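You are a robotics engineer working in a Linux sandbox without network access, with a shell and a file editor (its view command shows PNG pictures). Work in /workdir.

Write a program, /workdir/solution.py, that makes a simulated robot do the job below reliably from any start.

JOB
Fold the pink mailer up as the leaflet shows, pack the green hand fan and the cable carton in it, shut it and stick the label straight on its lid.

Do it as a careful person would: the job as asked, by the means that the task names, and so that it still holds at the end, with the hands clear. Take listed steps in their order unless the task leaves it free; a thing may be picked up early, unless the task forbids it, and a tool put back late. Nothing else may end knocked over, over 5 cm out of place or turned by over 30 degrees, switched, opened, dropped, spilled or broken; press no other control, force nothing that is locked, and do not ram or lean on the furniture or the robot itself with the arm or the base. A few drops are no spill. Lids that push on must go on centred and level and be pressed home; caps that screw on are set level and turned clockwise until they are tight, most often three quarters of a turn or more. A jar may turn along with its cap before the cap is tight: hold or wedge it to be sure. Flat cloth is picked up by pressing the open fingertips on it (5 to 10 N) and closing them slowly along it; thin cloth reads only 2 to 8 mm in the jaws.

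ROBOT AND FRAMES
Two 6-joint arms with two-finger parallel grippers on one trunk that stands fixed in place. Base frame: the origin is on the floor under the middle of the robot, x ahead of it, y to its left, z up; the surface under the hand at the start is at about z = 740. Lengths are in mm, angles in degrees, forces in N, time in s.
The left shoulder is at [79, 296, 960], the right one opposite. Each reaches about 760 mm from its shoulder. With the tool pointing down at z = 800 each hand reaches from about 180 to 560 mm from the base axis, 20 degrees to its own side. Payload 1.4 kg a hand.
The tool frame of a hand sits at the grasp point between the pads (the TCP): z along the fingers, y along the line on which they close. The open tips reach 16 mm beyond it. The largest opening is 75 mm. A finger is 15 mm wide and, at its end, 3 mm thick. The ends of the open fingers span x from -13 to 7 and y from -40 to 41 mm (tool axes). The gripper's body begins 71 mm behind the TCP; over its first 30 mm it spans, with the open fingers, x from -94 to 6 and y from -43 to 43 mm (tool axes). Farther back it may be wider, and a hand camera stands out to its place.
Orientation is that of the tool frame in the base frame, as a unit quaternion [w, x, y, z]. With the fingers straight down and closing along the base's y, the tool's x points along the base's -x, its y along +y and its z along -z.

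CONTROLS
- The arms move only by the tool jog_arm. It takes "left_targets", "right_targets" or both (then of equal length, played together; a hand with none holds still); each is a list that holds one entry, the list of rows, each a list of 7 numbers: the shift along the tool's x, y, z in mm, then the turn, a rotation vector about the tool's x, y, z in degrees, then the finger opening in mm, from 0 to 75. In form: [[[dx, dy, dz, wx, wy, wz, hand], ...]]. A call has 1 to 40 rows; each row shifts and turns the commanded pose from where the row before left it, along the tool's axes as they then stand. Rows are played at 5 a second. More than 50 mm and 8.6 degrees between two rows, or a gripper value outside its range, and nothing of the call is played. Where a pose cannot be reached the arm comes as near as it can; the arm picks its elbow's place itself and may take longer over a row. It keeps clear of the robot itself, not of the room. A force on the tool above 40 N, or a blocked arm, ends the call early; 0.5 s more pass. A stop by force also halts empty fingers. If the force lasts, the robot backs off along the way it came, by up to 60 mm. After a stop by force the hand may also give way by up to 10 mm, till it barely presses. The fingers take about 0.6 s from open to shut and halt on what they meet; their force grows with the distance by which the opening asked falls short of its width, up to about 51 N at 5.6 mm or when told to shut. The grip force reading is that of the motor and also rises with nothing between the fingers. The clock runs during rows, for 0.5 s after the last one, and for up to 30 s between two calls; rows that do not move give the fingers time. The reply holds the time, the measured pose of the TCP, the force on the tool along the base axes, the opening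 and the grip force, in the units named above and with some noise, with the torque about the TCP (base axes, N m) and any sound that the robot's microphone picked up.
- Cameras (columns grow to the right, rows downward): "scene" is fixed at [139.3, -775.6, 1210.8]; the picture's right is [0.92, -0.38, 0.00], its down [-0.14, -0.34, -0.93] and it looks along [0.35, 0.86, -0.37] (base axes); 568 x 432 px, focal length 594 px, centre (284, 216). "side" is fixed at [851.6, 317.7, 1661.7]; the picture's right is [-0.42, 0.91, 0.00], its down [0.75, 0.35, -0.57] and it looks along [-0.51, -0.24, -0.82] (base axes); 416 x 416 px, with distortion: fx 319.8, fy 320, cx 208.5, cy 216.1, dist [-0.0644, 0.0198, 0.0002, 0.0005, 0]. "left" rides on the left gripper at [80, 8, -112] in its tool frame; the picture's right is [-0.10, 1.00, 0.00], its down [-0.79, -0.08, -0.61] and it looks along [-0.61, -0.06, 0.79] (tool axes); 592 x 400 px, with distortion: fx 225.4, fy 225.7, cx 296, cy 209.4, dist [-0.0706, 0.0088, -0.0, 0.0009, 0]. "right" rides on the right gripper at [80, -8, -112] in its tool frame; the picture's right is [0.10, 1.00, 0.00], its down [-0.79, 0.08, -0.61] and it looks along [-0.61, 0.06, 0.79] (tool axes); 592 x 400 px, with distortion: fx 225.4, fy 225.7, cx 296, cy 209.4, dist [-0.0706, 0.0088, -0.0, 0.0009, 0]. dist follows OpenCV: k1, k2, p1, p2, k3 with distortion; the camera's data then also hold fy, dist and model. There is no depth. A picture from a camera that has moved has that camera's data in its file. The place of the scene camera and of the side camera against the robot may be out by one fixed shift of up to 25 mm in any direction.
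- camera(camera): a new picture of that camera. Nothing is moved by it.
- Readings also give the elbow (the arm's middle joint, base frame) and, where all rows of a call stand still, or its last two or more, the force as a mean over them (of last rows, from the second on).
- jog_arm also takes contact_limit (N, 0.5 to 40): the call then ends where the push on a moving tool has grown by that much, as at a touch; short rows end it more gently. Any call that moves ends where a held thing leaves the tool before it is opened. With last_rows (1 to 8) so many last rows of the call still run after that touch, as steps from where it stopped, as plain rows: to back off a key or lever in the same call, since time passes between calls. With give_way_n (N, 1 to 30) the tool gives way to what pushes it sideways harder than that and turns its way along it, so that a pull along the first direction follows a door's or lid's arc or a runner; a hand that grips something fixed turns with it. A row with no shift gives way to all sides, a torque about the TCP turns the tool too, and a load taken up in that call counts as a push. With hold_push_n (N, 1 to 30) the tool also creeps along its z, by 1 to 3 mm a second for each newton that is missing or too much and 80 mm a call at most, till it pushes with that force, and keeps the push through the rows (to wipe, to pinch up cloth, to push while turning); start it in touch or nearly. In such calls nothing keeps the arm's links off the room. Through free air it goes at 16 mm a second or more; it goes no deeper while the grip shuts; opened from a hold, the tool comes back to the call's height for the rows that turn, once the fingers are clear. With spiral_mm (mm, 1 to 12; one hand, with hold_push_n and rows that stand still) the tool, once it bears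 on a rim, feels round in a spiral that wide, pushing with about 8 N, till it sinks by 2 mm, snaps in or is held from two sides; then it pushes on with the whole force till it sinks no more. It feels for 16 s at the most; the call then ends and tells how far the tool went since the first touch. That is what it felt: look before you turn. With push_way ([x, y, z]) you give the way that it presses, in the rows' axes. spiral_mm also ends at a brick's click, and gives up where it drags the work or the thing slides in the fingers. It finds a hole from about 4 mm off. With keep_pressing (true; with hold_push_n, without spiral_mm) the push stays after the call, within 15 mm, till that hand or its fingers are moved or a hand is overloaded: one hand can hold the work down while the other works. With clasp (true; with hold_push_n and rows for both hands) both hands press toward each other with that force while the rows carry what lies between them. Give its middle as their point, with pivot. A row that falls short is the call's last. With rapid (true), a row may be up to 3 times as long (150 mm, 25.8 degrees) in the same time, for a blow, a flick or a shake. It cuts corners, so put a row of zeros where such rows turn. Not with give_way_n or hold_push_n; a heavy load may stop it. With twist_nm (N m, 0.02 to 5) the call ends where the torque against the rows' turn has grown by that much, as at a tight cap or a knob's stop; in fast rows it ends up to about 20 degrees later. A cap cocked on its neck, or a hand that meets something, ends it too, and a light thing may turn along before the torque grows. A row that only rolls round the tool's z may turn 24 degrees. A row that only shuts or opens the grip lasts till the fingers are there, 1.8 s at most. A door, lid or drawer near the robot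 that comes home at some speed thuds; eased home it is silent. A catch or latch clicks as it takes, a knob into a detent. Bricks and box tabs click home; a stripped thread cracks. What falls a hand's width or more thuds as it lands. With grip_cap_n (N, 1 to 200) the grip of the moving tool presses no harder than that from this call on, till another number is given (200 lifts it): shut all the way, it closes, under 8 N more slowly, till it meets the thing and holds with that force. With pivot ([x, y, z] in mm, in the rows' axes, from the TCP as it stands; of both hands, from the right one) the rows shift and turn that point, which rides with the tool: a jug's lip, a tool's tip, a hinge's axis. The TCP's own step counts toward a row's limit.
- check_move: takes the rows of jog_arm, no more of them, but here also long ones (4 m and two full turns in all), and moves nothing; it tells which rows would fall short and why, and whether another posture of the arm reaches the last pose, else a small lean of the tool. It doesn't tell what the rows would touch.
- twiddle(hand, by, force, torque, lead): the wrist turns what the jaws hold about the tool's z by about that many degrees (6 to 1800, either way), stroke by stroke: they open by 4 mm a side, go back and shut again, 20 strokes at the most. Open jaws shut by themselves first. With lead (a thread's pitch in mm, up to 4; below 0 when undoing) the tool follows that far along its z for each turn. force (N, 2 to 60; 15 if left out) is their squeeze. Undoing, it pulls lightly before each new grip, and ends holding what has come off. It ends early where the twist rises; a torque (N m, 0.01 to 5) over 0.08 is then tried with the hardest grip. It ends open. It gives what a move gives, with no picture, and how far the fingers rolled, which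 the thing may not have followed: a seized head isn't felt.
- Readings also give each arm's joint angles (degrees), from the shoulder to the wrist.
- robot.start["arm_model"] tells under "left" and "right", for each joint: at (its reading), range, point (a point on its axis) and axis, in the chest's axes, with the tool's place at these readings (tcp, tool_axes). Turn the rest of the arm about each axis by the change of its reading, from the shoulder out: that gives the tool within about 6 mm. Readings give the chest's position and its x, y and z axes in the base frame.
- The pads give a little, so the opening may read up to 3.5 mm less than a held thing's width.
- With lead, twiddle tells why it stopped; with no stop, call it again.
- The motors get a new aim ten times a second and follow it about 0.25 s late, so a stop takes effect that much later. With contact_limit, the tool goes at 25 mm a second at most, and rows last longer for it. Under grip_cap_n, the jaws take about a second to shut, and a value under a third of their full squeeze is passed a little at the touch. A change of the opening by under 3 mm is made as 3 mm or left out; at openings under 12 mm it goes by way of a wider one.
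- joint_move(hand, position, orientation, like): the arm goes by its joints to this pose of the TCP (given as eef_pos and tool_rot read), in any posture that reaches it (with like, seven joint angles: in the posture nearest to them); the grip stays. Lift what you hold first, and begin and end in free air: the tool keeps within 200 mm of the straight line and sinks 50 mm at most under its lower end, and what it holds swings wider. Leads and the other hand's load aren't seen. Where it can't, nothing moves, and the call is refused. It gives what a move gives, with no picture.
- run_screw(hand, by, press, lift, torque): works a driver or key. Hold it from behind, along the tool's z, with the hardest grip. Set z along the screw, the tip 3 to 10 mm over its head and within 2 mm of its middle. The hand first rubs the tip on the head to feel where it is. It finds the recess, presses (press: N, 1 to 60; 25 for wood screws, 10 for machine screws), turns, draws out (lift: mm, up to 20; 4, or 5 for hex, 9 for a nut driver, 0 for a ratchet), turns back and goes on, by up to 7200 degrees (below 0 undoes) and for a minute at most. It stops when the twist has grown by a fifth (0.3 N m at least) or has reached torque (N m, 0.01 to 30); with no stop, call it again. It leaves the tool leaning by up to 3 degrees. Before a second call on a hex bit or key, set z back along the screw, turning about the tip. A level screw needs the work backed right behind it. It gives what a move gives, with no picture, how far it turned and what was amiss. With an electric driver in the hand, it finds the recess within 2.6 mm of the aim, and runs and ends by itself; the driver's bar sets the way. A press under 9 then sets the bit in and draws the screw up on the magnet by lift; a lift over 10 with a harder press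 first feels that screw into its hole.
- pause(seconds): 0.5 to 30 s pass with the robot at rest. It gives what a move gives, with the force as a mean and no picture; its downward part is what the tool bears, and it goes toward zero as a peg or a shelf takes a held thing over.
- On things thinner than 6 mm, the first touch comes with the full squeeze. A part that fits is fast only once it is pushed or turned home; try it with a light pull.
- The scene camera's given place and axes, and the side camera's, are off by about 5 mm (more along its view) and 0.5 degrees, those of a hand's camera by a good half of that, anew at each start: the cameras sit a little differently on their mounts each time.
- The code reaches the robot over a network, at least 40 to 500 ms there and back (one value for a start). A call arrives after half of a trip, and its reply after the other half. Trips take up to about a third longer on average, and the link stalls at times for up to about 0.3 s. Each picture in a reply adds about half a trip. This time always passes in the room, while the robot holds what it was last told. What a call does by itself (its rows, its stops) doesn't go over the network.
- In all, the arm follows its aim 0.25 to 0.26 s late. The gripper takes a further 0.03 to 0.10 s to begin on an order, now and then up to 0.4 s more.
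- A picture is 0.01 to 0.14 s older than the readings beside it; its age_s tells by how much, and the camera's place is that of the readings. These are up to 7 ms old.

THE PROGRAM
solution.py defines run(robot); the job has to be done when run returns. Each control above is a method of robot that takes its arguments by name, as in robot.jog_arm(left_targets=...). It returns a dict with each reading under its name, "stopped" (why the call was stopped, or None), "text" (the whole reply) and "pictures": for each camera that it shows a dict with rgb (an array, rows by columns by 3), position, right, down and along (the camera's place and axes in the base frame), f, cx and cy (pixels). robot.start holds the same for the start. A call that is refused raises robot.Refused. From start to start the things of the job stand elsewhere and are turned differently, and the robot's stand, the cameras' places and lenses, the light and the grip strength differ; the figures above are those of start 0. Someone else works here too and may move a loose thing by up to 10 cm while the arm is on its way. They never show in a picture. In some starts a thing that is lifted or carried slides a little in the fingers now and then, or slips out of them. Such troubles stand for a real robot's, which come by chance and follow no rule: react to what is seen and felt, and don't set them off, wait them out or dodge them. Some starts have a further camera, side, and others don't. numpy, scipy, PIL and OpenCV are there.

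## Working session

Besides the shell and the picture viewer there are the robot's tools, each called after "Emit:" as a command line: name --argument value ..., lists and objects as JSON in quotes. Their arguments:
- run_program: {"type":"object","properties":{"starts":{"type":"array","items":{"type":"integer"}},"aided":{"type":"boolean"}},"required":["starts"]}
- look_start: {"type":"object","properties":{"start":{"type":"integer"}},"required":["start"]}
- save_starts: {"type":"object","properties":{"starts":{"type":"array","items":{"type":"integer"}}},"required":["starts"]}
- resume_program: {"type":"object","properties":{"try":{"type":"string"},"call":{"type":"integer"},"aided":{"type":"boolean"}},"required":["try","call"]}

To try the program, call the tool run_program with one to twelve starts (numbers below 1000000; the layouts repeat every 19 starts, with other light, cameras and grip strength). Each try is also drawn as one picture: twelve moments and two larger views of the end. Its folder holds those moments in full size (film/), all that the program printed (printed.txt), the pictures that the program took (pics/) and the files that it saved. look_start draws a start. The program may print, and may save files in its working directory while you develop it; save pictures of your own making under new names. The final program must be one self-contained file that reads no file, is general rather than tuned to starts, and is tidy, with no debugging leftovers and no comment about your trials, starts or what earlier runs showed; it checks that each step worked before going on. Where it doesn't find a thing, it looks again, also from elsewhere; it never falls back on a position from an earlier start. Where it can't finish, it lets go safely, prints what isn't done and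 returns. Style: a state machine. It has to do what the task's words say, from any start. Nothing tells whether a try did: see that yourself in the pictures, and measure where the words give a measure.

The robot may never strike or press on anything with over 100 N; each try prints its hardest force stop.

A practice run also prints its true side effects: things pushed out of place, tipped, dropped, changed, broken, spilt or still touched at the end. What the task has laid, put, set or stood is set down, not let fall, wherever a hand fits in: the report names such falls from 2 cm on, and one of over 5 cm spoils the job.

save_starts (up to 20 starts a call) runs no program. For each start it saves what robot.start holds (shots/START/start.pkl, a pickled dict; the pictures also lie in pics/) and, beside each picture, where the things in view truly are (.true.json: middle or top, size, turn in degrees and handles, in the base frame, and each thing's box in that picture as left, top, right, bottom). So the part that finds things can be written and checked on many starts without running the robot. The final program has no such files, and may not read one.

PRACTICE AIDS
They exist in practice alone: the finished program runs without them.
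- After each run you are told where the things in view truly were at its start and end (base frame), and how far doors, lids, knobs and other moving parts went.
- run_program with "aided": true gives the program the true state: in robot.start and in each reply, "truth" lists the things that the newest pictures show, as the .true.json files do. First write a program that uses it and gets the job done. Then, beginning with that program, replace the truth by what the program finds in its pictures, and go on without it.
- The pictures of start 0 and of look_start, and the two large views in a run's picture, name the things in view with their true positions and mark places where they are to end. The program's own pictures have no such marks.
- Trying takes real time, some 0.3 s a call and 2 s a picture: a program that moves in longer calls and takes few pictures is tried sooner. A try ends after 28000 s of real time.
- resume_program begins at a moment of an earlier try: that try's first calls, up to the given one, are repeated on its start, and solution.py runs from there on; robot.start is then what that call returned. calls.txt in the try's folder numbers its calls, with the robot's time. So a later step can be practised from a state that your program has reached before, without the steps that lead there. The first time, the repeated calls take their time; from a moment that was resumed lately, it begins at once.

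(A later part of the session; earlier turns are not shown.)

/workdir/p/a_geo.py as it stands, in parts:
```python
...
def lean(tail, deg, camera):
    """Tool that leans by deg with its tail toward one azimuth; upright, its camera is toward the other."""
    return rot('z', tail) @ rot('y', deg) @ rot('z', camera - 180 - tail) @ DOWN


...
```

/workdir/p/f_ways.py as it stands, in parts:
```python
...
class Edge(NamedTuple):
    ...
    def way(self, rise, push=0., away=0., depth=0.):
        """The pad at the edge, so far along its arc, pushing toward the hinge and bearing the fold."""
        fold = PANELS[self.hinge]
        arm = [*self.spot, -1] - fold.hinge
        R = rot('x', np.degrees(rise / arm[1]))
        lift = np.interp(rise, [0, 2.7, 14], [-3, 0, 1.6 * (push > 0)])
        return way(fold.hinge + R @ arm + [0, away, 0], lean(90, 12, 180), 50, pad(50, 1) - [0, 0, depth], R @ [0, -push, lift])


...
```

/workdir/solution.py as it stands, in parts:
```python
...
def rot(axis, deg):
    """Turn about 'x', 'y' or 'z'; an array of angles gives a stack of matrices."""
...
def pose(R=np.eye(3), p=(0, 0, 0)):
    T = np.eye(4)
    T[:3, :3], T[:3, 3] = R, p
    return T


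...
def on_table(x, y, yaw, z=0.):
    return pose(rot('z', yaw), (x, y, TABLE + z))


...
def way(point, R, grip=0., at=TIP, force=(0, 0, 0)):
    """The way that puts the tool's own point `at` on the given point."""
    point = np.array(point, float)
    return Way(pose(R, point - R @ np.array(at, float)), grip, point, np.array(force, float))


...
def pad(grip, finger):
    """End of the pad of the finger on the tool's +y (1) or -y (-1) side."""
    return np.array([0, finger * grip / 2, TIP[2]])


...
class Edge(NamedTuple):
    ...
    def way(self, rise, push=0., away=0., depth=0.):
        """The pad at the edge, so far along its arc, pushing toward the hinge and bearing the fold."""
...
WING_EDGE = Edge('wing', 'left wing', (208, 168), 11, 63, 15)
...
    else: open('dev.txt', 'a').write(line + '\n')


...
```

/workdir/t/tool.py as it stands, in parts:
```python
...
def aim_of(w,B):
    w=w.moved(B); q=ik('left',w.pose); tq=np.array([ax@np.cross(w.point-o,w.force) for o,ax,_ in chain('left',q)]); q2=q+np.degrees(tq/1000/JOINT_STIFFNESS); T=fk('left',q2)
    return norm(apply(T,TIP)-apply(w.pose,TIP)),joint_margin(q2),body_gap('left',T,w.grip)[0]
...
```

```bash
        self.bring(NEAR)
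        self.hold('right', HOLD_LID)
        self.lift_edge('left', WING_EDGE, {'left wing': 22})
        return 'raise_front_wall'

    def swing_lid(self, wall, top):
        """Take the wing between the pads and swing the lid up about the front wall's fold or the back wall's."""
        pinch = wing_pinch()
        self.approach('left', under_wing(186, 25))
        self.do('left', [under_wing(180, 3), under_wing(140, 3), under_wing(128, 20)], 10)
        self.do('left', [Way(pinch.pose @ shift(y=1.5 - grip / 2), grip) for grip in (30, 20, 10)] + [pinch] * 8, grip_cap_n=9)
        if self.arms.width('left') < 1:
            raise Trouble('the fingers have missed the wing')
        self.do('left', [wing_pinch(**{wall: a}) for a in np.linspace(0, top, 7)])
        self.do('left', [wing_pinch(**{wall: a}) for a in np.linspace(top, .4 * top, 5)])
        last = wing_pinch(**{wall: .4 * top})
        wide = Way(last.pose @ shift(y=15), 40)
        self.do('left', [last.gripping(40), wide, wide, wide.backed(45), wide.backed(45).moved(shift(y=45))], grip_cap_n=200)

    def raise_front_wall(self):
        if self.angle('front') < 15:
            self.bring(self.front_station())
            self.hold('right', HOLD_FRONT)
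            self.swing_lid('front', 68)
            self.let_go('right')
            self.check('left', {'front': 22, 'left wing': 22})
            self.require('front', 15)
        return 'raise_back_wall'

    def raise_back_wall(self):
        if self.angle('back') < 20:
            self.bring(NEAR)
            self.hold('right', HOLD_BASE)
            self.swing_lid('back', 80)
            self.check('left', {'back': 29, 'lid': 0, 'left wing': 22})
            self.require('back', 20)
        return 'crease_back_wall'

    def crease_back_wall(self):
        """Fold the back wall far over and press it, so that it springs back to upright."""
        self.bring(NEAR, 14)
        self.hold('right', HOLD_FLAP)
        rest = self.angle('back') + .6 * self.angle('lid')
        self.approach('left', under_lid(rest - 11, 105))
        self.do('left', [under_lid(a) for a in np.linspace(rest - 11, 135, 11)] + [on_back_wall(135, 3)], 15)
        self.do('left', [on_back_wall(148, 16)])
        self.robot.pause(seconds=6)
        self.do('left', [on_back_wall(135, 3), *map(under_lid, np.linspace(135, 68, 7)), under_lid(68, 105)], 15)
        self.check('left', {'back': 86, 'lid': 0, 'left back ear': -15, 'right back ear': -15})
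        self.require('back', 77)
        return 'crease_front_wall'

    def crease_front_wall(self):
        self.bring(FAR)
        self.hold('right', HOLD_FLAP)
        rest = self.angle('front')
        start = on_front_wall(rest).moved(shift(x=-10))
        self.approach('left', start.moved(shift(z=20)))
        self.do('left', [start] + [on_front_wall(a, np.interp(a, [30, 60], [4.5, 3])) for a in np.linspace(rest, 135, 14)])
        self.do('left', [on_front_wall(150, 15)])
        self.robot.pause(seconds=6)
        self.do('left', [*map(on_front_wall, (140, 120, 100, 80, 66)), on_front_wall(66).moved(shift(z=35))])
        self.check('left', {'front': 86, 'left front ear': -7, 'right front ear': -7})
        self.require('front', 77)
        return 'fold_right_ears'

    # ------------------------------------------------------------ ears and side walls

    def fold_ears(self, hand):
        for wall in ('front', 'back'):
            ear, upright = f'{hand} {wall} ear', self.angle(wall)
            if self.angle(ear) < 68:
                start = self.angle(ear) - 12
                self.approach(hand, on_ear(wall, upright, start).moved(shift(0, 25, 15)))
                self.do(hand, [on_ear(wall, upright, a) for a in np.linspace(start, 165, 15)])
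                back = [on_ear(wall, upright, a).moved(shift(z=30 * (wall == 'back'))) for a in (145, 125, 105, 85, 62)]
                self.do(hand, back + [back[-1].backed(50)])
                self.check(hand, {ear: 80} if wall in self.tracker.locked else {ear: 80, wall: upright - 6})
                self.require(ear, 68)

    def fold_right_ears(self):
        self.bring(FAR, 20)
        if self.holding['left'] is None:
            self.step_aside('right')
        self.hold('left', HOLD_SIDE)
        self.fold_ears('right')
        return 'right_walls'

    def right_walls(self):
        """The ears have drawn their walls outward: push these upright again."""
        self.hold('left', HOLD_SIDE)
        start = on_front_wall(62).moved(shift(x=-6))
        self.approach('right', start.moved(shift(z=20)))
        self.do('right', [start, on_front_wall(80, 1), on_front_wall(92, 1), on_front_wall(80), start, start.moved(shift(z=30))], 5)
        self.approach('right', under_lid(66, 105))
        self.do('right', [*map(under_lid, (66, 80, 88, 88, 80)), under_lid(76, 105)], 8)
        self.check('right', {'front': 86, 'back': 87})
        self.require('front', 82)
        self.require('back', 82)
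        return 'roll_right_side'

    def roll_side(self, hand):
        """Raise the side wall, roll its inner half over the ears and press its tabs into their slots."""
        clicks = self.arms.clicks
        self.lift_edge(hand, FLAP_EDGE, {f'{hand} top': 14, f'{hand} inner': 5})
        self.approach(hand, FLAP_UP[0].moved(shift(z=25)))
        self.do(hand, FLAP_UP, 10)
        self.do(hand, FLAP_OVER, 8)
        self.do(hand, FLAP_IN, 5)
        for _ in range(5):
            self.do(hand, [AT_FOOT.gripping(0)] * 6, grip_cap_n=40)
            if self.arms.width(hand) < 12:
                break
            self.do(hand, [AT_FOOT.gripping(self.arms.width(hand) + 5)] * 3)
        else:
            raise Trouble(f'the {hand} side wall is jammed')
        slack = AT_FOOT.gripping(self.arms.width(hand) + 1.3)
        self.do(hand, [slack] * 5 + [slack.pushing(3, 0, -10)] * 3, 8, grip_cap_n=200)
        self.do(hand, [astride(95, 16, 125, down=5)] * 2 + [astride(95, 98, 125)], 10)
        folds = {'outer': 90, 'top': 86, 'inner': 94, 'front ear': 90, 'back ear': 90}
        for panel, angle in folds.items():
            self.tracker.expect(f'{hand} {panel}', angle, 2)
        self.approach(hand, ON_TOP.moved(shift(z=20)))
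        self.do(hand, [ON_TOP] + [ON_TOP.pushing(0, 0, -f) for f in (8, 8, 26, 26, 26, 0)] + [ON_TOP.moved(shift(z=30))], 10)
        if self.arms.clicks < clicks + 2:
            raise Trouble(f'the tabs of the {hand} side wall have not clicked')
        self.tracker.lock({'front': 88, 'back': 88, **{f'{hand} {panel}': angle for panel, angle in folds.items()}})

    def roll_right_side(self):
        self.hold('left', HOLD_SIDE)
        self.roll_side('right')
        return 'flatten_wing'

    def flatten_wing(self):
        """The wing that served as a handle would stand in the way of the left side wall."""
        self.hold('right', HOLD_WALL)
        self.let_go('left')
        start = on_wing(self.angle('left wing') + 14)
        self.approach('left', start)
        self.do('left', [start, *map(on_wing, (10, -10, -35, -10, 10, 25))], 8)
        self.check('left', {'left wing': -2})
        if self.angle('left wing') > 10:
            raise Trouble('the left wing is still bent')
        return 'fold_left_ears'

    def fold_left_ears(self):
        self.hold('right', HOLD_WALL)
        self.fold_ears('left')
        return 'roll_left_side'

    def roll_left_side(self):
        self.hold('right', HOLD_WALL)
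        self.roll_side('left')
        return 'pack'

    # ------------------------------------------------------------ packing and shutting

    def pack(self):
        self.step_aside('right', 'left')
        for name, goods in GOODS.items():
            if name not in self.packed:
                self.look('left')
                if self.packing_pose(name, self.things[name]) is None:
                    self.park(name, self.footprint([apply(self.box, shape * 1.1) for shape in PANEL_SHAPES[:4]]) > 0)
                self.things[name] = self.packing_pose(name, self.things[name])
                self.pick(name, goods.grasp(180, goods.lean))
                self.put(self.box @ goods.packed, 95)
                self.packed.append(name)
        return 'fold_wings'

    def fold_wings(self):
        for hand in ('right', 'left'):
            wing = f'{hand} wing'
            if self.angle(wing) < 84:
                self.step_aside(OTHER[hand], hand)
                self.hold(OTHER[hand], HOLD_CORNER)
                start = behind_wing(self.angle(wing) - 14)
                self.approach(hand, start.moved(shift(3, 28, 5)))
                self.do(hand, [start] + [behind_wing(a, 1.5) for a in np.linspace(5, 176, 14)] + [behind_wing(176, 2)] * 3)
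                self.do(hand, [*map(behind_wing, (160, 140, 120, 105, 90, 75, 62)), behind_wing(62).backed(40)])
                self.check(hand, {wing: 93, 'lid': -3})
                self.require(wing, 84)
        self.step_aside('left')
        return 'bend_tuck'

    def bend_tuck(self):
        if self.angle('tuck') < 30:
            self.hold('right', HOLD_RIM)
            self.approach('left', tuck_pinch(0, 40).moved(shift(y=100)))
            self.do('left', [tuck_pinch(0, 40)] + [tuck_pinch(0)] * 7, grip_cap_n=20)
            if self.arms.width('left') < 1:
                raise Trouble('the fingers have missed the tuck')
            wide = tuck_pinch(40, 36)
            self.do('left', [*map(tuck_pinch, np.linspace(0, 80, 7))])
            self.do('left', [tuck_pinch(60), tuck_pinch(40), wide, wide, wide.backed(50)], grip_cap_n=200)
            self.check('left', {'tuck': 40, 'lid': 0})
            self.require('tuck', 30)
        return 'shut_lid'

    def shut_lid(self):
        """Bend the tuck under, carry the lid down till the tuck is behind the front wall, and press it home."""
        self.hold('right', HOLD_RIM)
        self.goto('left', TUCK_OVER[0].moved(shift(x=6, z=10)))
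        self.do('left', TUCK_OVER + toward(TUCK_OVER[-1], LID_DOWN[0], 8), 8)
        lead = self.steer('left', LID_DOWN + LID_DOWN[-1:])
        self.do('left', toward(LID_DOWN[-1].moved(shift(*lead)), LID_HOME[0], 7), 8)
        self.do('left', LID_HOME[1:], 8)
        self.do('left', [on_lid(90, 24, 0), on_lid(90, 24, 0).moved(shift(x=-5, z=60))], 8)
        self.check('left', {'lid': 90, 'tuck': 89})
        self.require('lid', 85)
        self.tracker.lock({'back': 90, 'lid': 90, 'tuck': 89, 'left wing': 92, 'right wing': 92})
        return 'peel_label'

    # ------------------------------------------------------------ the label

    def label_grip(self):
        """Tilt and swivel of the pinch that leaves the most room, at the feeder and over the lid."""
        def room(grip):
            ways = [label_pinch(*grip, 32).moved(self.feeder @ shift(x=x)) for x in (-32, 0)]
            ways += [label_pinch(*grip).moved(T) for T in (peeled(self.feeder, 20, 20), self.box @ ON_LID)]
            return min(self.ease('right', ways, FURNITURE), 8) - abs(grip[1]) / 20 - abs(grip[0] - 32) / 8
        return max(((tilt, swivel) for tilt in (32, 38, 26) for swivel in range(-36, 25, 6)), key=room)

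    def peel_label(self):
        """Take the label by a corner of its free end and roll that corner up, so that it peels off its backing."""
        arms = self.arms
        self.step_aside('right', 'left')
        self.look('right')
        grip = self.label_grip()
        print('grip', grip)  # dev
        arms.travel('right', label_pinch(*grip, 32).moved(self.feeder @ shift(x=-36)), self.obstacles())
        view = self.view('right')
        label, agreeing = fit_label(view.pic, self.tracker.camera(view), self.feeder)
        print('label', agreeing, (inv(self.feeder) @ label)[:3, 3], to_rotvec((inv(self.feeder) @ label)[:3, :3]))  # dev
        if agreeing < 35:
            self.feeder = self.locate('label')
            raise Trouble('the label has moved')
        self.feeder = label
        arms.follow({'right': [label_pinch(*grip, 32).moved(label @ shift(x=x)) for x in (-30, 3)]}, 8)
        pinch = label_pinch(*grip)
        arms.follow({'right': [label_pinch(*grip, width).moved(label) for width in (22, 12)] + [pinch.moved(label)] * 6}, 8, grip_cap_n=200)
        arms.follow({'right': [pinch.moved(peeled(label, *key)) for key in ((10, 0), (10, 0), (20, 3), (20, 3), (20, 20), (20, 20))]}, 4, 3)
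        arms.follow({'right': [pinch.moved(peeled(label, *key)) for key in ((10, 50), (0, 75))]}, 8, 3)
        self.pinch = pinch
        return 'stick_label'

    def stick_label(self):
        """Lay the label down, hold it with the other hand and draw the fingers off it."""
        arms, pinch = self.arms, self.pinch
        arms.travel('right', pinch.moved(shift(z=70) @ self.box @ ON_LID), self.obstacles(), 25)
        self.look('right')
        self.views('left')  # dev
        spot = self.box @ ON_LID
        arms.follow({'right': [pinch.moved(shift(z=z) @ spot) for z in (30, 15, 6, 0, -3, -3)]}, 5)
        self.goto('left', on_label(35, 0).moved(shift(z=25)))
        self.do('left', [on_label(35, 0), on_label(35, 0, 8)], 8)
        free = Way(pinch.pose @ shift(y=-4), 10).moved(spot)
        arms.follow({'right': [free] * 4 + [free.moved(shift(*step)) for step in ((-15, 0, 2), (-35, 0, 8), (-45, 0, 40))]}, 5)
        self.do('left', [on_label(35, 0), on_label(35, 0).moved(shift(z=25))])
        return 'press_label'

    def press_label(self):
        self.step_aside('right')
        for X in (33, 0, -33):
            spots = [(X, Y) for Y in (0, 33, -33)]
            self.do('left', [w for spot in spots for w in (on_label(*spot).moved(shift(z=14)), on_label(*spot), on_label(*spot, 7),
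                                                           on_label(*spot, 7), on_label(*spot), on_label(*spot).moved(shift(z=14)))], 10)
        self.step_aside('left')
        self.look('left', self.views('left'))
        return 'done'

    # ------------------------------------------------------------ after trouble

    def recover(self):
        """Set down what is carried, free the hands and look at everything anew."""
        arms = self.arms
        if self.carried and arms.width('left') > 10:
            name, _, T = self.carried
            self.put(T, 45)
            self.things[name] = T
        self.carried, arms.load['left'] = None, NO_LOAD
        for hand in sorted(HANDS, key=lambda h: self.holding[h] is not None):
            if self.holding[hand] is None:
                free = Way(arms.where(hand), min(75, arms.width(hand) + 14) if arms.width(hand) > 1 else 0)
                arms.follow({hand: [free] * 3}, grip_cap_n=200)
            self.let_go(hand)
        if self.feeder is not None:
            self.step_aside(*HANDS)
            self.find_mailer(self.views('left'), 160)
            for name in GOODS:
                if name not in self.packed and name not in self.things:
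                    self.things[name] = self.locate(name)
''')

f='p/f_ways.py'; s=open(f).read()
s=s.replace("    top: float\n","    top: float\n    enough: float\n").replace("(208, 168), 11, 63)","(208, 168), 11, 63, 15)").replace("(0, 267), 8, 80)","(0, 267), 8, 80, 12)")
open(f,'w').write(s)
f='p/h_label.py'; s=open(f).read()
s=s.replace('''def find_label(''','''def peeled(label, roll, lift):
    """The label's frame, rolled up about the inner side of its pinched corner, and lifted."""
    return label @ shift(0, LABEL_BEND, lift) @ pose(rot('x', roll)) @ shift(y=-LABEL_BEND)


def on_label(X, Y, force=0.):
    return way((X, Y, 79), lean(70, 25, 160), force=(0, 0, -force))


def find_label(''')
open(f,'w').write(s)

open('p/k_run.py','w').write('''

STATES = ('survey', 'clear_table', 'lift_wing', 'raise_front_wall', 'raise_back_wall', 'crease_back_wall', 'crease_front_wall',
          'fold_right_ears', 'right_walls', 'roll_right_side', 'flatten_wing', 'fold_left_ears', 'roll_left_side', 'pack',
          'fold_wings', 'bend_tuck', 'shut_lid', 'peel_label', 'stick_label', 'press_label')
TRIES = 4


def work(job, state):
    """Run the states; one that meets trouble is tried again. Returns the state at which the work has ended."""
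    failures = Counter()
    while state != 'done' and failures[state] < TRIES:
        try:
            state = getattr(job, state)()
        except (Trouble, job.robot.Refused) as trouble:
            print(f'{state}: {trouble}')
            failures[state] += 1
            try:
                job.recover()
            except (Trouble, job.robot.Refused) as trouble:
                print(f'while recovering: {trouble}')
    return state


def run(robot):
    state = work(Job(robot), STATES[0])
    if state == 'done':
        print('The mailer is folded, packed, shut and labelled.')
    else:
        print('Not done:', ', '.join(name.replace('_', ' ') for name in STATES[STATES.index(state):]))
''')

open('p/x_dev.py','w').write('''
# ================================================================ development only
import pickle, glob, os, traceback, builtins, sys, time
np.set_printoptions(suppress=True, precision=1, linewidth=200)
SHORT = {h: (h[0].upper() + {'front ear': 'fe', 'back ear': 'be'}.get(h.split(' ', 1)[1], h.split()[-1][:3]) if ' ' in h else h) for h in HINGES}
LONG = {v: k for k, v in SHORT.items()}
DRY = False; RESUME = False; STOP = None; GUARD = True; PEEK = True
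OUT = []
def print(*a):
    line = ' '.join(map(str, a)); OUT.append(line)
    if DRY: builtins.print(line) if DRY > 1 or ':' in line else 0
    else: open('dev.txt', 'a').write(line + '\\n')


def truth_of(reply):
    out = {}
    for t in reply.get('truth', []):
        n = t['name'].replace('pink mailer ', '')
        for a, b in ((' wall top', ' top'), (' lid wing', ' wing'), (' wall', ''), (' flap', ''), ('pink mailer', 'box'), ('green hand ', ''), ('cable ', '')):
            n = n.replace(a, b)
        out[n] = t
    return out


class Spy:
    def __init__(s, robot):
        s.robot, s.start, s.Refused, s.n, s.log, s.ang, s.seen, s.tbox, s.things, s.job, s.state = robot, robot.start, robot.Refused, 0, [], dict(FLAT), {}, None, {}, None, ''
        s.note(robot.start)

    def note(s, r):
        tr = truth_of(r); s.things.update(tr); s.seen.update({k: s.n for k in tr})
        s.ang = {k: tr[k]['now'] if k in tr and 'now' in tr[k] else s.ang[k] for k in HINGES}
        if 'box' in tr: s.tbox = [*tr['box']['centre'], wrap(tr['box']['yaw'] + 90), tr['box']['tilt']]

    def fresh(s, k): return s.seen.get(k, -9) >= s.n - 4

    def thing(s, n):
        if n not in s.things: return ''
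        t = s.things[n]; B = on_table(*np.array(s.tbox)[[0, 1, 3]]); return f"{n}{'' if s.fresh(n) else '?'}{apply(inv(B), t['centre']).round()} yaw{wrap(t['yaw'] - s.tbox[3]):.0f} tilt{t['tilt']}"

    def __getattr__(s, name):
        def call(**kw):
            r = getattr(s.robot, name)(**kw); s.n += 1; s.note(r); j = s.job
            ex = [x for x in r['text'].split('\\n') if x and not x.startswith(('left_', 'right_', 'time', 'chest', 'stops so', 'left joints', 'right joints'))]
            if ex and name != 'camera': print('  NOTE', s.n, ex)
            f = sys._getframe(1); stack = []
            while f and f.f_code.co_name != 'work': stack.append(f.f_code.co_name); f = f.f_back
            if not DRY: s.log.append(dict(n=s.n, call=name, kw=kw, r=r, ang=s.ang, seen={k for k in s.seen if s.seen[k] == s.n}, tbox=s.tbox, x=j.tracker.x.copy(), P=j.tracker.P.copy() if name == 'camera' else None,
                              locked=set(j.tracker.locked), aim=dict(j.arms.aim), arms={k: v for k, v in j.arms.reply.items() if k != 'pictures'}, stack=stack[::-1], things=dict(s.things)))
            return r
        return call


class Dev(Job):
    def report(s, tag, names=None):
        spy, A = s.robot, s.tracker.angles(); names = names or [k for k in HINGES if k not in s.tracker.locked and max(abs(spy.ang[k]), abs(A[k])) > 3]
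        if spy.tbox is None: return print(f'#{spy.n} {tag}', s.tracker.x[Tracker.BOX], *[f'{SHORT[k]}={A[k]:.0f}' for k in names])
        tb = np.array(spy.tbox)[[0, 1, 3]]
        print(f'#{spy.n} {tag}', *[f"{SHORT[k]}={A[k]:.0f}/{spy.ang[k]:.0f}{'' if spy.fresh(k) else '?'}" for k in names], f"box{tb.round()} err{s.tracker.x[Tracker.BOX] - tb}" + (f' TILT{spy.tbox[4]}' if spy.tbox[4] > 1 else '') + '?' * (not spy.fresh('box')))

    def agrees(s, views):
        fits = [s.tracker.update(v) for v in views]; a, d = sum(fits)
        if any(x < .7 * y for x, y in fits) or a < 40: print('  weak', s.robot.n, *[f'{v.name[:2]}{x}/{y}' for v, (x, y) in zip(views, fits)])
        return a > max(.6 * d, 20)

    def check(s, hand, expected):
        s.robot.log and s.robot.log[-1].update(expected=expected)
        try: super().check(hand, expected)
        finally:
            s.report('check', list(expected)); spy = s.robot
            for k in HINGES:
                if spy.tbox and spy.fresh(k) and k not in s.tracker.locked and abs(spy.ang[k] - s.angle(k)) > 8:
                    print(f'  VISION {SHORT[k]} {s.angle(k):.0f} is {spy.ang[k]:.0f}')
                    if GUARD: s.tracker.expect(k, spy.ang[k], 3)

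    def put(s, T, height):
        name = s.carried[0]; super().put(T, height)
        if PEEK and not DRY: s.views('left'); print('  put', s.robot.thing(name), s.robot.things.get(name, {}).get('centre'))

    def recover(s):
        print('  at', s.robot.n, s.robot.log[-1]['stack'] if s.robot.log else '', 'w', s.arms.width('left'), s.arms.width('right'))
        if PEEK and not DRY: [s.view(c) for c in (*s.fixed, *HANDS)]
        s.report('trouble'); super().recover(); s.report('recovered')


def wrapped(name):
    def state(s):
        spy = s.robot; spy.state = name
        if not DRY:
            plain = lambda o: {k: ({a: b for a, b in v.items() if a != 'pictures'} if k == 'reply' else v) for k, v in o.__dict__.items() if k not in ('robot', 'tracker', 'arms')}
            d = dict(state=name, job=plain(s), tracker=plain(s.tracker), arms=plain(s.arms), spy={k: getattr(spy, k) for k in ('n', 'ang', 'tbox', 'things', 'seen')})
            SNAPS[spy.n] = freeze(copy.deepcopy(d)); SNAPS[spy.n]['key'] = key_of(s.arms.reply)
        s.report(f'== {name} t={s.arms.reply["time_s"]:.0f}')
        if name == STOP: return 'done'
        return getattr(Job, name)(s)
    return state
for _name in STATES: setattr(Dev, _name, wrapped(_name))
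SNAPS = {}
def key_of(r): return [*np.round(r['left_eef_pos'], 1), *np.round(r['right_eef_pos'], 1)]


TUPLES = {c.__name__: c for c in (Way, Block)}
def freeze(o):
    if type(o).__name__ in TUPLES: return {'__t': type(o).__name__, 'v': freeze(list(o))}
    if isinstance(o, dict): return {k: freeze(v) for k, v in o.items()}
    return type(o)(freeze(v) for v in o) if type(o) in (list, tuple) else o
def thaw(o):
    if isinstance(o, dict): return TUPLES[o['__t']](*thaw(o['v'])) if '__t' in o else {k: thaw(v) for k, v in o.items()}
    return type(o)(thaw(v) for v in o) if type(o) in (list, tuple) else o


def run(robot):
    spy = Spy(robot); state = STATES[0]
    if RESUME:
        d = thaw(pickle.load(open(glob.glob(f'/workdir/runs/{RESUME[0]}_*')[0] + '/snaps.pkl', 'rb'))[RESUME[1]]); state = d['state']
        j = Dev.__new__(Dev); j.robot = spy; j.tracker = Tracker.__new__(Tracker); j.arms = Arms.__new__(Arms); j.arms.robot, j.arms.tracker = spy, j.tracker
        j.__dict__.update(d['job']); j.tracker.__dict__.update(d['tracker']); j.arms.__dict__.update(d['arms']); spy.__dict__.update(d['spy'])
        j.holding = {h: w and next(v for k, v in globals().items() if k.startswith('HOLD_') and norm(v.point - w.point) < 12) for h, w in j.holding.items()}
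    else: j = Dev(spy)
    spy.job = j
    try: state = work(j, state)
    except Exception: print('CRASH:', traceback.format_exc()[-900:])
    finally:
        j.report('end'); print(*[spy.thing(n) for n in ('fan', 'carton', 'label')])
        builtins.print(state, spy.state, f't={j.arms.reply["time_s"]:.0f}', sum(':' in l and 'NOTE' not in l for l in OUT), 'troubles')
        if not DRY: pickle.dump(spy.log, open('log.pkl', 'wb')); pickle.dump(SNAPS, open('snaps.pkl', 'wb'))
    return j
''')
E
cat > b.sh <<'E'
# usage: sh b.sh 'python lines (RESUME=("091",12); STOP="pack"; GUARD=False)'
cd /workdir; printf '\n%s\n' "$1" > p/y_exp.py; cat p/[a-y]*_*.py > solution.py; python3 -c "exec(open('solution.py').read())"
E
cat > t/dry.py <<'E'
"usage: dry.py layouts [verbose]; kinematic run of the whole job with true places"
import sys,pickle,os,builtins
sys.path.insert(0,'/workdir/t'); import data as T, numpy as np, time
g={'__name__':'sol'}; exec(compile(open('/workdir/solution.py').read(),'solution.py','exec'),g); g['DRY']=2 if len(sys.argv)>2 else 1; g['RESUME']=False; g['STOP']=os.environ.get('STOP'); g['TRIES']=1; worst={}
class Fake:
    Refused=KeyboardInterrupt
    def __init__(s,n): s.start=T.start(n); s.start.pop('truth',0); s.t=0; s.last={}; s.w={}
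    def __getattr__(s,k):
        def call(**kw):
            j=s.job; r=dict(s.start,stopped=None,text='time: 0',truth=[]); s.t+=.5+.2*max([len(v[0]) for a,v in kw.items() if a.endswith('targets')],default=0); r['time_s']=s.t
            for h in T.HANDS:
                A=s.last.get(h,j.arms.aim[h]); r[h+'_eef_pos']=A[:3,3]; r[h+'_tool_rot']=np.roll(T.Rotation.from_matrix(A[:3,:3]).as_quat(),1); r[h+'_width']=max(j.arms.grip[h],s.w.get(h,2.5))
            if sys._getframe(5).f_code.co_name=='roll_side': j.arms.clicks+=2
            return r
        return call
D=g['Dev']; J=g['Job']; init=D.__init__
def init2(s,r): fake.job=s; init(s,r)
D.__init__=init2
follow=g['Arms'].follow; travel=g['Arms'].travel; true={}
def follow2(s,ways,*a,**k):
    f=sys._getframe(1)
    while f.f_code.co_name in('do','follow2'): f=f.f_back
    name=f.f_code.co_name; j=fake.job; w=worst.setdefault(name,dict(lim=(99,),hand=(99,),plate=(99,),goods=(99,),feeder=(99,)))
    for i in range(min(map(len,ways.values()))):
        for h in ways: true[h]=(ways[h][i].pose,ways[h][i].grip)
        B={h:T.arm_balls(h,T.ik(h,true.get(h,(s.where(h),))[0]),true.get(h,(0,s.grip[h]))[1]) for h in T.HANDS}
        w['hand']=min(w['hand'],(T.clearances(*B['left'],[],B['right']).min(),))
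        for h in ways:
            q=T.ik(h,s.aim_for(h,ways[h][i])); w['lim']=min(w['lim'],(T.joint_margin(q),h[0],str(q.round())))
            w['plate']=min(w['plate'],(T.clearances(*T.arm_balls(h,q,ways[h][i].grip),T.FURNITURE[1:]).min(),h[0]))
            gaps=T.clearances(*B[h],j.surroundings()[5:])[0]
            if name not in('peel_label',): w['feeder']=min(w['feeder'],(gaps[0],h[0]))
            if name not in('pick','pull','put') and len(gaps)>1: w['goods']=min(w['goods'],(gaps[1:].min(),h[0]))
    for h in ways: fake.last[h]=s.tracker.command(h,ways[h][-1].pose)
    follow(s,ways,*a,**k)
def travel2(s,h,w,*a,**k):
    fake.last.pop(h,0); true.pop(h,0); t=time.time(); travel(s,h,w,*a,**k)
    if time.time()-t>4: print('slow plan %.0f s'%(time.time()-t),sys._getframe(2).f_code.co_name)
g['Arms'].follow=follow2; g['Arms'].travel=travel2
D.look=D.find_mailer=D.sight=D.recover=lambda s,*a,**k:None; D.views=lambda s,*a:[]
def check(s,h,e):
    for k,v in e.items(): s.tracker.expect(k,v)
D.check=check
pick=J.pick
def pick2(s,name,grasp): fake.w['left']=g['GOODS'][name].width; pick(s,name,grasp); fake.w['left']=2.5
J.pick=pick2
D.locate=lambda s,n,*a:T.shift(x=-125)@s.things[n]
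g['fit_label']=lambda p,c,guess:(guess,60)
def survey(s):
    t=s.tracker; tr=T.truth(N); b=tr['pink mailer']; t.place([*b['centre'][:2],T.wrap(b['yaw']+90)],3); at=lambda k,a,z=0:T.on_table(*tr[k]['centre'][:2],tr[k]['yaw']+a,z)
    views=[g['View'](k,p,fake.start) for k,p in fake.start['pictures'].items()]
    for w in [g['LOOKOUTS'][0],*g['CLOSE_LOOKS'],g['LOOKOUTS'][1]]:
        for h in sorted(T.HANDS,key=lambda h:-T.SIDE[h]*s.arms.reading(h)[1,3]): s.arms.travel(h,g['sided'](h,w),s.surroundings())
    s.things={'fan':at('green hand fan',90),'carton':at('cable carton',0)}; s.feeder=at('label',90,75); s.map_table(views); s.lane=float(np.clip(s.feeder[1,3]+345,0,110))
    print('edge',s.table_edge,'lane',s.lane); return 'clear_table'
J.survey=survey
for N in eval('[%s]'%sys.argv[1]):
    fake=Fake(N); worst.clear(); true.clear(); g['OUT'].clear(); print('---',N); j=g['run'](fake)
    print(' ',*[l for l in g['OUT'] if l.startswith(('park','ease','grip'))])
    for t,w in worst.items():
        bad=[f"{k} {v[0]:.0f} {' '.join(v[1:])}" for k,v in w.items() if v[0]<dict(lim=3,hand=8,plate=14,goods=6,feeder=8)[k]]
        if bad: print('  ',t,'; '.join(bad))
E
sh b.sh '' && timeout 500 python3 t/dry.py 2
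```

```text
--- 2
edge 116.0 lane 0.0
lift_wing: the left arm cannot make that move
lift_wing lift_wing t=67 1 troubles
  park fan [230. 400.] 90 43.6772 park carton [530. 360.] -150 43.1716
   lift_edge lim -7 l [19. 82. 15. 76. 68. 16.]
```

```bash
cd /workdir && grep -n -i -A12 "def at_wing\|def wing_edge\|def lift_wing\|def edge_way\|def lift_edge" runs/030_start2/solution.py runs/038_start2/solution.py | cut -d- -f3- | head -70; cd t; cat > o19.py <<'E'
from data import *
for tilt in (0,5,8,12):
  for x,y in ((310,0),(320,0),(330,-18),(320,40),(330,40),(320,110)):
    B=on_table(x,y,0); out=[]
    for rise,push,away in ((0,0,10),(0,11,0),(9,11,0),(40,10,0),(63,7,0)):
        w=WING_EDGE.way(rise,push,away); R=rot('y',-tilt)@w.pose[:3,:3]; w2=way(w.point,R,50,pad(50,1),w.force); out.append(aim_of(w2,B)[1])
    print(tilt,x,y,np.round(out),end=' | ')
  print()
E
python3 o19.py
```

```text
runs/030_start2/solution.py:910:    def lift_edge(self, hand, edge, top):
        """Press a pad against a cut edge and carry the panel up by it."""
        self.goto(hand, Way(shift(z=28) @ edge.way(0, away=8).pose, 50))
        self.look(hand)
        ways = [Way(shift(z=12) @ edge.way(0, away=6).pose, 50), edge.way(0, away=5), edge.way(0, push=9)]
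        self.do(hand, ways, 8)
        self.show(hand, 'edge', '')  # dev
        self.do(hand, [edge.way(a, np.interp(a, [15, 45, 70], [9, 4, 2])) for a in np.linspace(2, top, 12)], 8)
        self.show(hand, 'lifted')  # dev
        back = [edge.way(.6 * top, 1), Way(edge.way(.4 * top, away=18).pose, 50)]
        self.do(hand, back + [back[-1].moved(shift(z=25))])
        self.look(hand)
        self.show(hand, 'off')  # dev

runs/038_start2/solution.py:950:    def lift_edge(self, hand, edge, top):
        """Press a pad against a cut edge and carry the panel up by it, till the fold has taken a set."""
        hinge = edge.hinge.replace('left', hand)
        for _ in range(4):
            rest = max(self.angle(hinge), 0)
            rest *= rest > 2
            depth = min(edge.way(rest).point[2] + 1, 9)
            self.goto(hand, Way(shift(z=28) @ edge.way(rest, 0, 10, depth).pose, 50))
            self.look(hand)
            ways = [Way(shift(z=12) @ edge.way(rest, 0, 8, depth).pose, 50), edge.way(rest, 0, 5, depth)]
            self.do(hand, ways + [edge.way(rest, 9 - depth / 3, 0, depth)], 8)
            self.show(hand, 'edge', '')  # dev
            self.do(hand, [edge.way(a, np.interp(a, [25, 45, 70], [9 - depth / 3, 5, 2]), 0, depth)
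0 310 0 [28. 26. 25. 21. 15.] | 0 320 0 [20. 17. 16. 10. -4.] | 0 330 -18 [  1. -11. -14. -36. -62.] | 0 320 40 [24. 23. 22. 19. 13.] | 0 330 40 [ 15.  14.  12.   6. -12.] | 0 320 110 [26. 26. 24. 21. 18.] | 
5 310 0 [40. 39. 39. 36. 32.] | 5 320 0 [36. 34. 33. 30. 25.] | 5 330 -18 [27. 24. 23. 19. 11.] | 5 320 40 [38. 38. 37. 34. 30.] | 5 330 40 [33. 32. 31. 28. 24.] | 5 320 110 [37. 38. 36. 32. 30.] | 
8 310 0 [46. 46. 45. 43. 38.] | 8 320 0 [43. 41. 40. 38. 34.] | 8 330 -18 [36. 33. 32. 29. 24.] | 8 320 40 [44. 45. 44. 40. 36.] | 8 330 40 [41. 40. 39. 37. 34.] | 8 320 110 [43. 44. 42. 38. 36.] | 
12 310 0 [53. 54. 53. 50. 45.] | 12 320 0 [51. 50. 49. 47. 43.] | 12 330 -18 [45. 43. 42. 40. 36.] | 12 320 40 [52. 53. 53. 48. 44.] | 12 330 40 [50. 49. 48. 46. 42.] | 12 320 110 [51. 51. 50. 46. 43.] | 
```

```bash
cd /workdir && python3 - <<'E'
f='p/f_ways.py'; s=open(f).read()
s=s.replace("    enough: float\n","    enough: float\n    slant: float\n").replace("11, 63, 15)","11, 63, 15, 5)").replace("8, 80, 12)","8, 80, 12, 0)")
s=s.replace("[0, away, 0], lean(90, 12, 180), 50, pad(50, 1) - [0, 0, depth], R @ [0, -push, lift])","[0, away, 0], rot('y', -self.slant) @ lean(90, 12, 180), 50,\n                   pad(50, 1) - [0, 0, depth], R @ [0, -push, lift])")
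open(f,'w').write(s)
E
sh b.sh '' && (timeout 560 python3 t/dry.py 2,0,1,3,4,5,6,7,8,9 > tmp/d1.txt 2>&1 & timeout 560 python3 t/dry.py 10,11,12,13,14,15,16,17,18 > tmp/d2.txt 2>&1; wait; cat tmp/d1.txt tmp/d2.txt | cut -c1-330)
```

```text
--- 2
edge 116.0 lane 0.0
slow plan 4 s approach
roll_right_side: the tabs of the right side wall have not clicked
roll_right_side roll_right_side t=289 1 troubles
  park fan [230. 400.] 90 43.6772 park carton [530. 360.] -150 43.1716 ease [[15, 15], [15, 15], [15, 15]]
--- 0
edge 128.0 lane 35.0
slow plan 4 s approach
roll_right_side: the tabs of the right side wall have not clicked
roll_right_side roll_right_side t=289 1 troubles
  park fan [230. 420.] 90 42.02 ease [[15, 15], [15, 15], [15, 15], [15, 10], [15, 0]] ease [[15, 15], [15, -2], [15, 15]]
   roll_side feeder 7 r
--- 1
edge 168.0 lane 0.0
slow plan 4 s approach
roll_right_side: the tabs of the right side wall have not clicked
roll_right_side roll_right_side t=308 1 troubles
  park carton [230. 340.] -90 38.846 park fan [510. 400.] 90 38.3404 ease [[15, -1], [15, -11], [15, 15], [12, 15], [15, -4]] ease [[15, 1], [15, -6], [15, 15]]
   lift_edge feeder -20 r
   roll_side feeder -25 r
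--- 3
edge 168.0 lane 0.0
roll_right_side: the tabs of the right side wall have not clicked
roll_right_side roll_right_side t=282 1 troubles
  park fan [330. 460.] 30 36.6832 ease [[15, 15], [15, 7], [15, 15], [15, 15], [15, 15]] ease [[15, 15], [15, 5], [15, 15]]
   lift_edge feeder 2 r
   roll_side feeder -20 r
--- 4
edge 152.0 lane 0.0
slow plan 4 s approach
roll_right_side: the tabs of the right side wall have not clicked
roll_right_side roll_right_side t=302 1 troubles
  park carton [270. 440.] -120 36.6832 park fan [450. 440.] 0 36.0372 ease [[15, 15], [-169, 15], [15, 15], [15, 3], [-337, 15]] ease [[15, 15], [15, 15], [15, 15]]
--- 5
edge 264.0 lane 0.0
slow plan 4 s approach
roll_right_side: the tabs of the right side wall have not clicked
roll_right_side roll_right_side t=334 1 troubles
  park fan [510. 420.] 120 42.1604 park carton [350. 460.] 90 36.0372 ease [[15, 15], [15, 15], [15, 15], [15, 15], [15, 15]] ease [[15, 15], [15, 15], [15, 15], [15, 15], [15, 15]] ease [[15, 15], [15, 15], [15, 15], [15, 15]] ease [[15, 15], [15, 15], [15, 15]]
--- 6
edge 272.0 lane 0.0
raise_front_wall: the left arm cannot reach that far
raise_front_wall raise_front_wall t=110 1 troubles
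  park carton [590. 360.] 0 38.2 park fan [470. 460.] 0 26.74 ease [[15, 15], [15, 15], [15, 15], [14, 15], [15, 15]] ease [[15, 15], [15, 15], [15, 15], [15, 15], [15, 15]]
--- 7
edge 68.0 lane 0.0
slow plan 5 s approach
roll_right_side: the tabs of the right side wall have not clicked
roll_right_side roll_right_side t=300 1 troubles
  park fan [490. 380.] 90 21.9088 park carton [610. 380.] -120 37.6944 ease [[15, 15], [15, 15], [15, 15], [14, 15], [14, -3]] ease [[15, 15], [15, 15], [15, 15]]
--- 8
edge 168.0 lane 66.0
slow plan 5 s approach
slow plan 6 s approach
roll_right_side: the tabs of the right side wall have not clicked
roll_right_side roll_right_side t=301 1 troubles
  park fan [490. 500.] -30 45.84 park carton [310. 520.] 180 47.4972 ease [[15, 15], [15, 15], [15, 15], [-3, 5], [15, 15]] ease [[15, 15], [15, 15], [15, 15]]
--- 9
edge 136.0 lane 0.0
slow plan 4 s approach
roll_right_side: the tabs of the right side wall have not clicked
roll_right_side roll_right_side t=292 1 troubles
  park carton [510. 380.] 90 43.6772 ease [[15, 15], [15, 15], [13, 13], [-20, -21], [15, 15]] ease [[15, 15], [15, 15], [15, 15]]
   roll_side feeder 0 r
--- 10
edge 272.0 lane 0.0
raise_front_wall: the left arm cannot reach that far
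raise_front_wall raise_front_wall t=120 1 troubles
  park fan [510. 420.] -30 40.5032 park carton [350. 440.] 180 22.92 ease [[-275, 15], [-400, 15], [-166, 15], [15, 3], [-553, 15]] ease [[15, 15], [15, 15], [15, 15], [15, 15], [15, 15]]
--- 11
edge 172.0 lane 0.0
slow plan 5 s approach
roll_right_side: the tabs of the right side wall have not clicked
roll_right_side roll_right_side t=296 1 troubles
  park fan [450. 440.] 0 36.0372 park carton [610. 380.] 60 37.6944 ease [[15, 15], [15, 15], [7, 15], [-8, 15], [15, 15]] ease [[15, 15], [15, 15], [15, 15]]
--- 12
edge 148.0 lane 0.0
slow plan 5 s approach
roll_right_side: the tabs of the right side wall have not clicked
roll_right_side roll_right_side t=299 1 troubles
  park fan [450. 440.] 0 36.0372 park carton [610. 380.] 60 37.6944 ease [[15, 15], [15, 15], [15, 15], [3, 15], [15, -6]] ease [[15, 15], [15, 15], [15, 15]]
   roll_side feeder 6 r
--- 13
edge 144.0 lane 0.0
slow plan 5 s approach
roll_right_side: the tabs of the right side wall have not clicked
roll_right_side roll_right_side t=287 1 troubles
  park fan [550. 420.] 0 38.2 ease [[15, -3], [15, 15], [15, -9], [15, -39], [15, 15]] ease [[15, 15], [15, 15], [15, 15]]
--- 14
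edge 116.0 lane 21.0
slow plan 4 s approach
roll_right_side: the tabs of the right side wall have not clicked
roll_right_side roll_right_side t=304 1 troubles
  park fan [250. 440.] 60 38.3404 park carton [510. 400.] 120 36.6832 ease [[-3, 15], [11, 13], [-26, 10], [-7, 15], [15, -116]] ease [[15, 15], [15, 15], [15, 15]]
--- 15
edge 220.0 lane 0.0
slow plan 4 s approach
roll_right_side: the tabs of the right side wall have not clicked
roll_right_side roll_right_side t=327 1 troubles
  park carton [510. 380.] -90 38.2 park fan [370. 440.] 0 9.2972 ease [[15, 15], [15, 15], [15, 15], [15, 15], [7, 15]] ease [[15, 15], [15, 15], [15, 15], [15, 15], [15, 15]] ease [[15, 15], [15, 15], [15, 15], [15, 15]] ease [[15, 15], [15, 15], [15, 15]]
--- 16
edge 132.0 lane 0.0
slow plan 5 s approach
roll_right_side: the tabs of the right side wall have not clicked
roll_right_side roll_right_side t=298 1 troubles
  park carton [270. 440.] -120 36.6832 park fan [530. 380.] 60 38.3404 ease [[15, 15], [15, 15], [15, 15], [12, -6], [15, 7]] ease [[15, 15], [15, 15], [15, 15]]
   roll_side feeder -15 r
--- 17
edge 232.0 lane 102.0
crease_back_wall: the left arm cannot reach that far
crease_back_wall crease_back_wall t=164 1 troubles
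  park fan [450. 540.] 0 36.0372 park carton [610. 500.] -120 36.6832 ease [[15, 15], [15, 8], [15, 15], [15, 3], [15, 15]] ease [[15, 15], [15, 15], [15, 15], [15, 3], [15, 15]] ease [[15, 15], [15, 15], [15, 15], [15, 15]]
--- 18
edge 180.0 lane 67.0
slow plan 4 s approach
slow plan 4 s approach
roll_right_side: the tabs of the right side wall have not clicked
roll_right_side roll_right_side t=303 1 troubles
  park fan [270. 500.] 60 37.6944 park carton [590. 440.] 180 49.66 ease [[15, 15], [15, 15], [15, 15], [-1, 5], [15, 15]] ease [[15, 15], [15, 13], [15, 15]]
```

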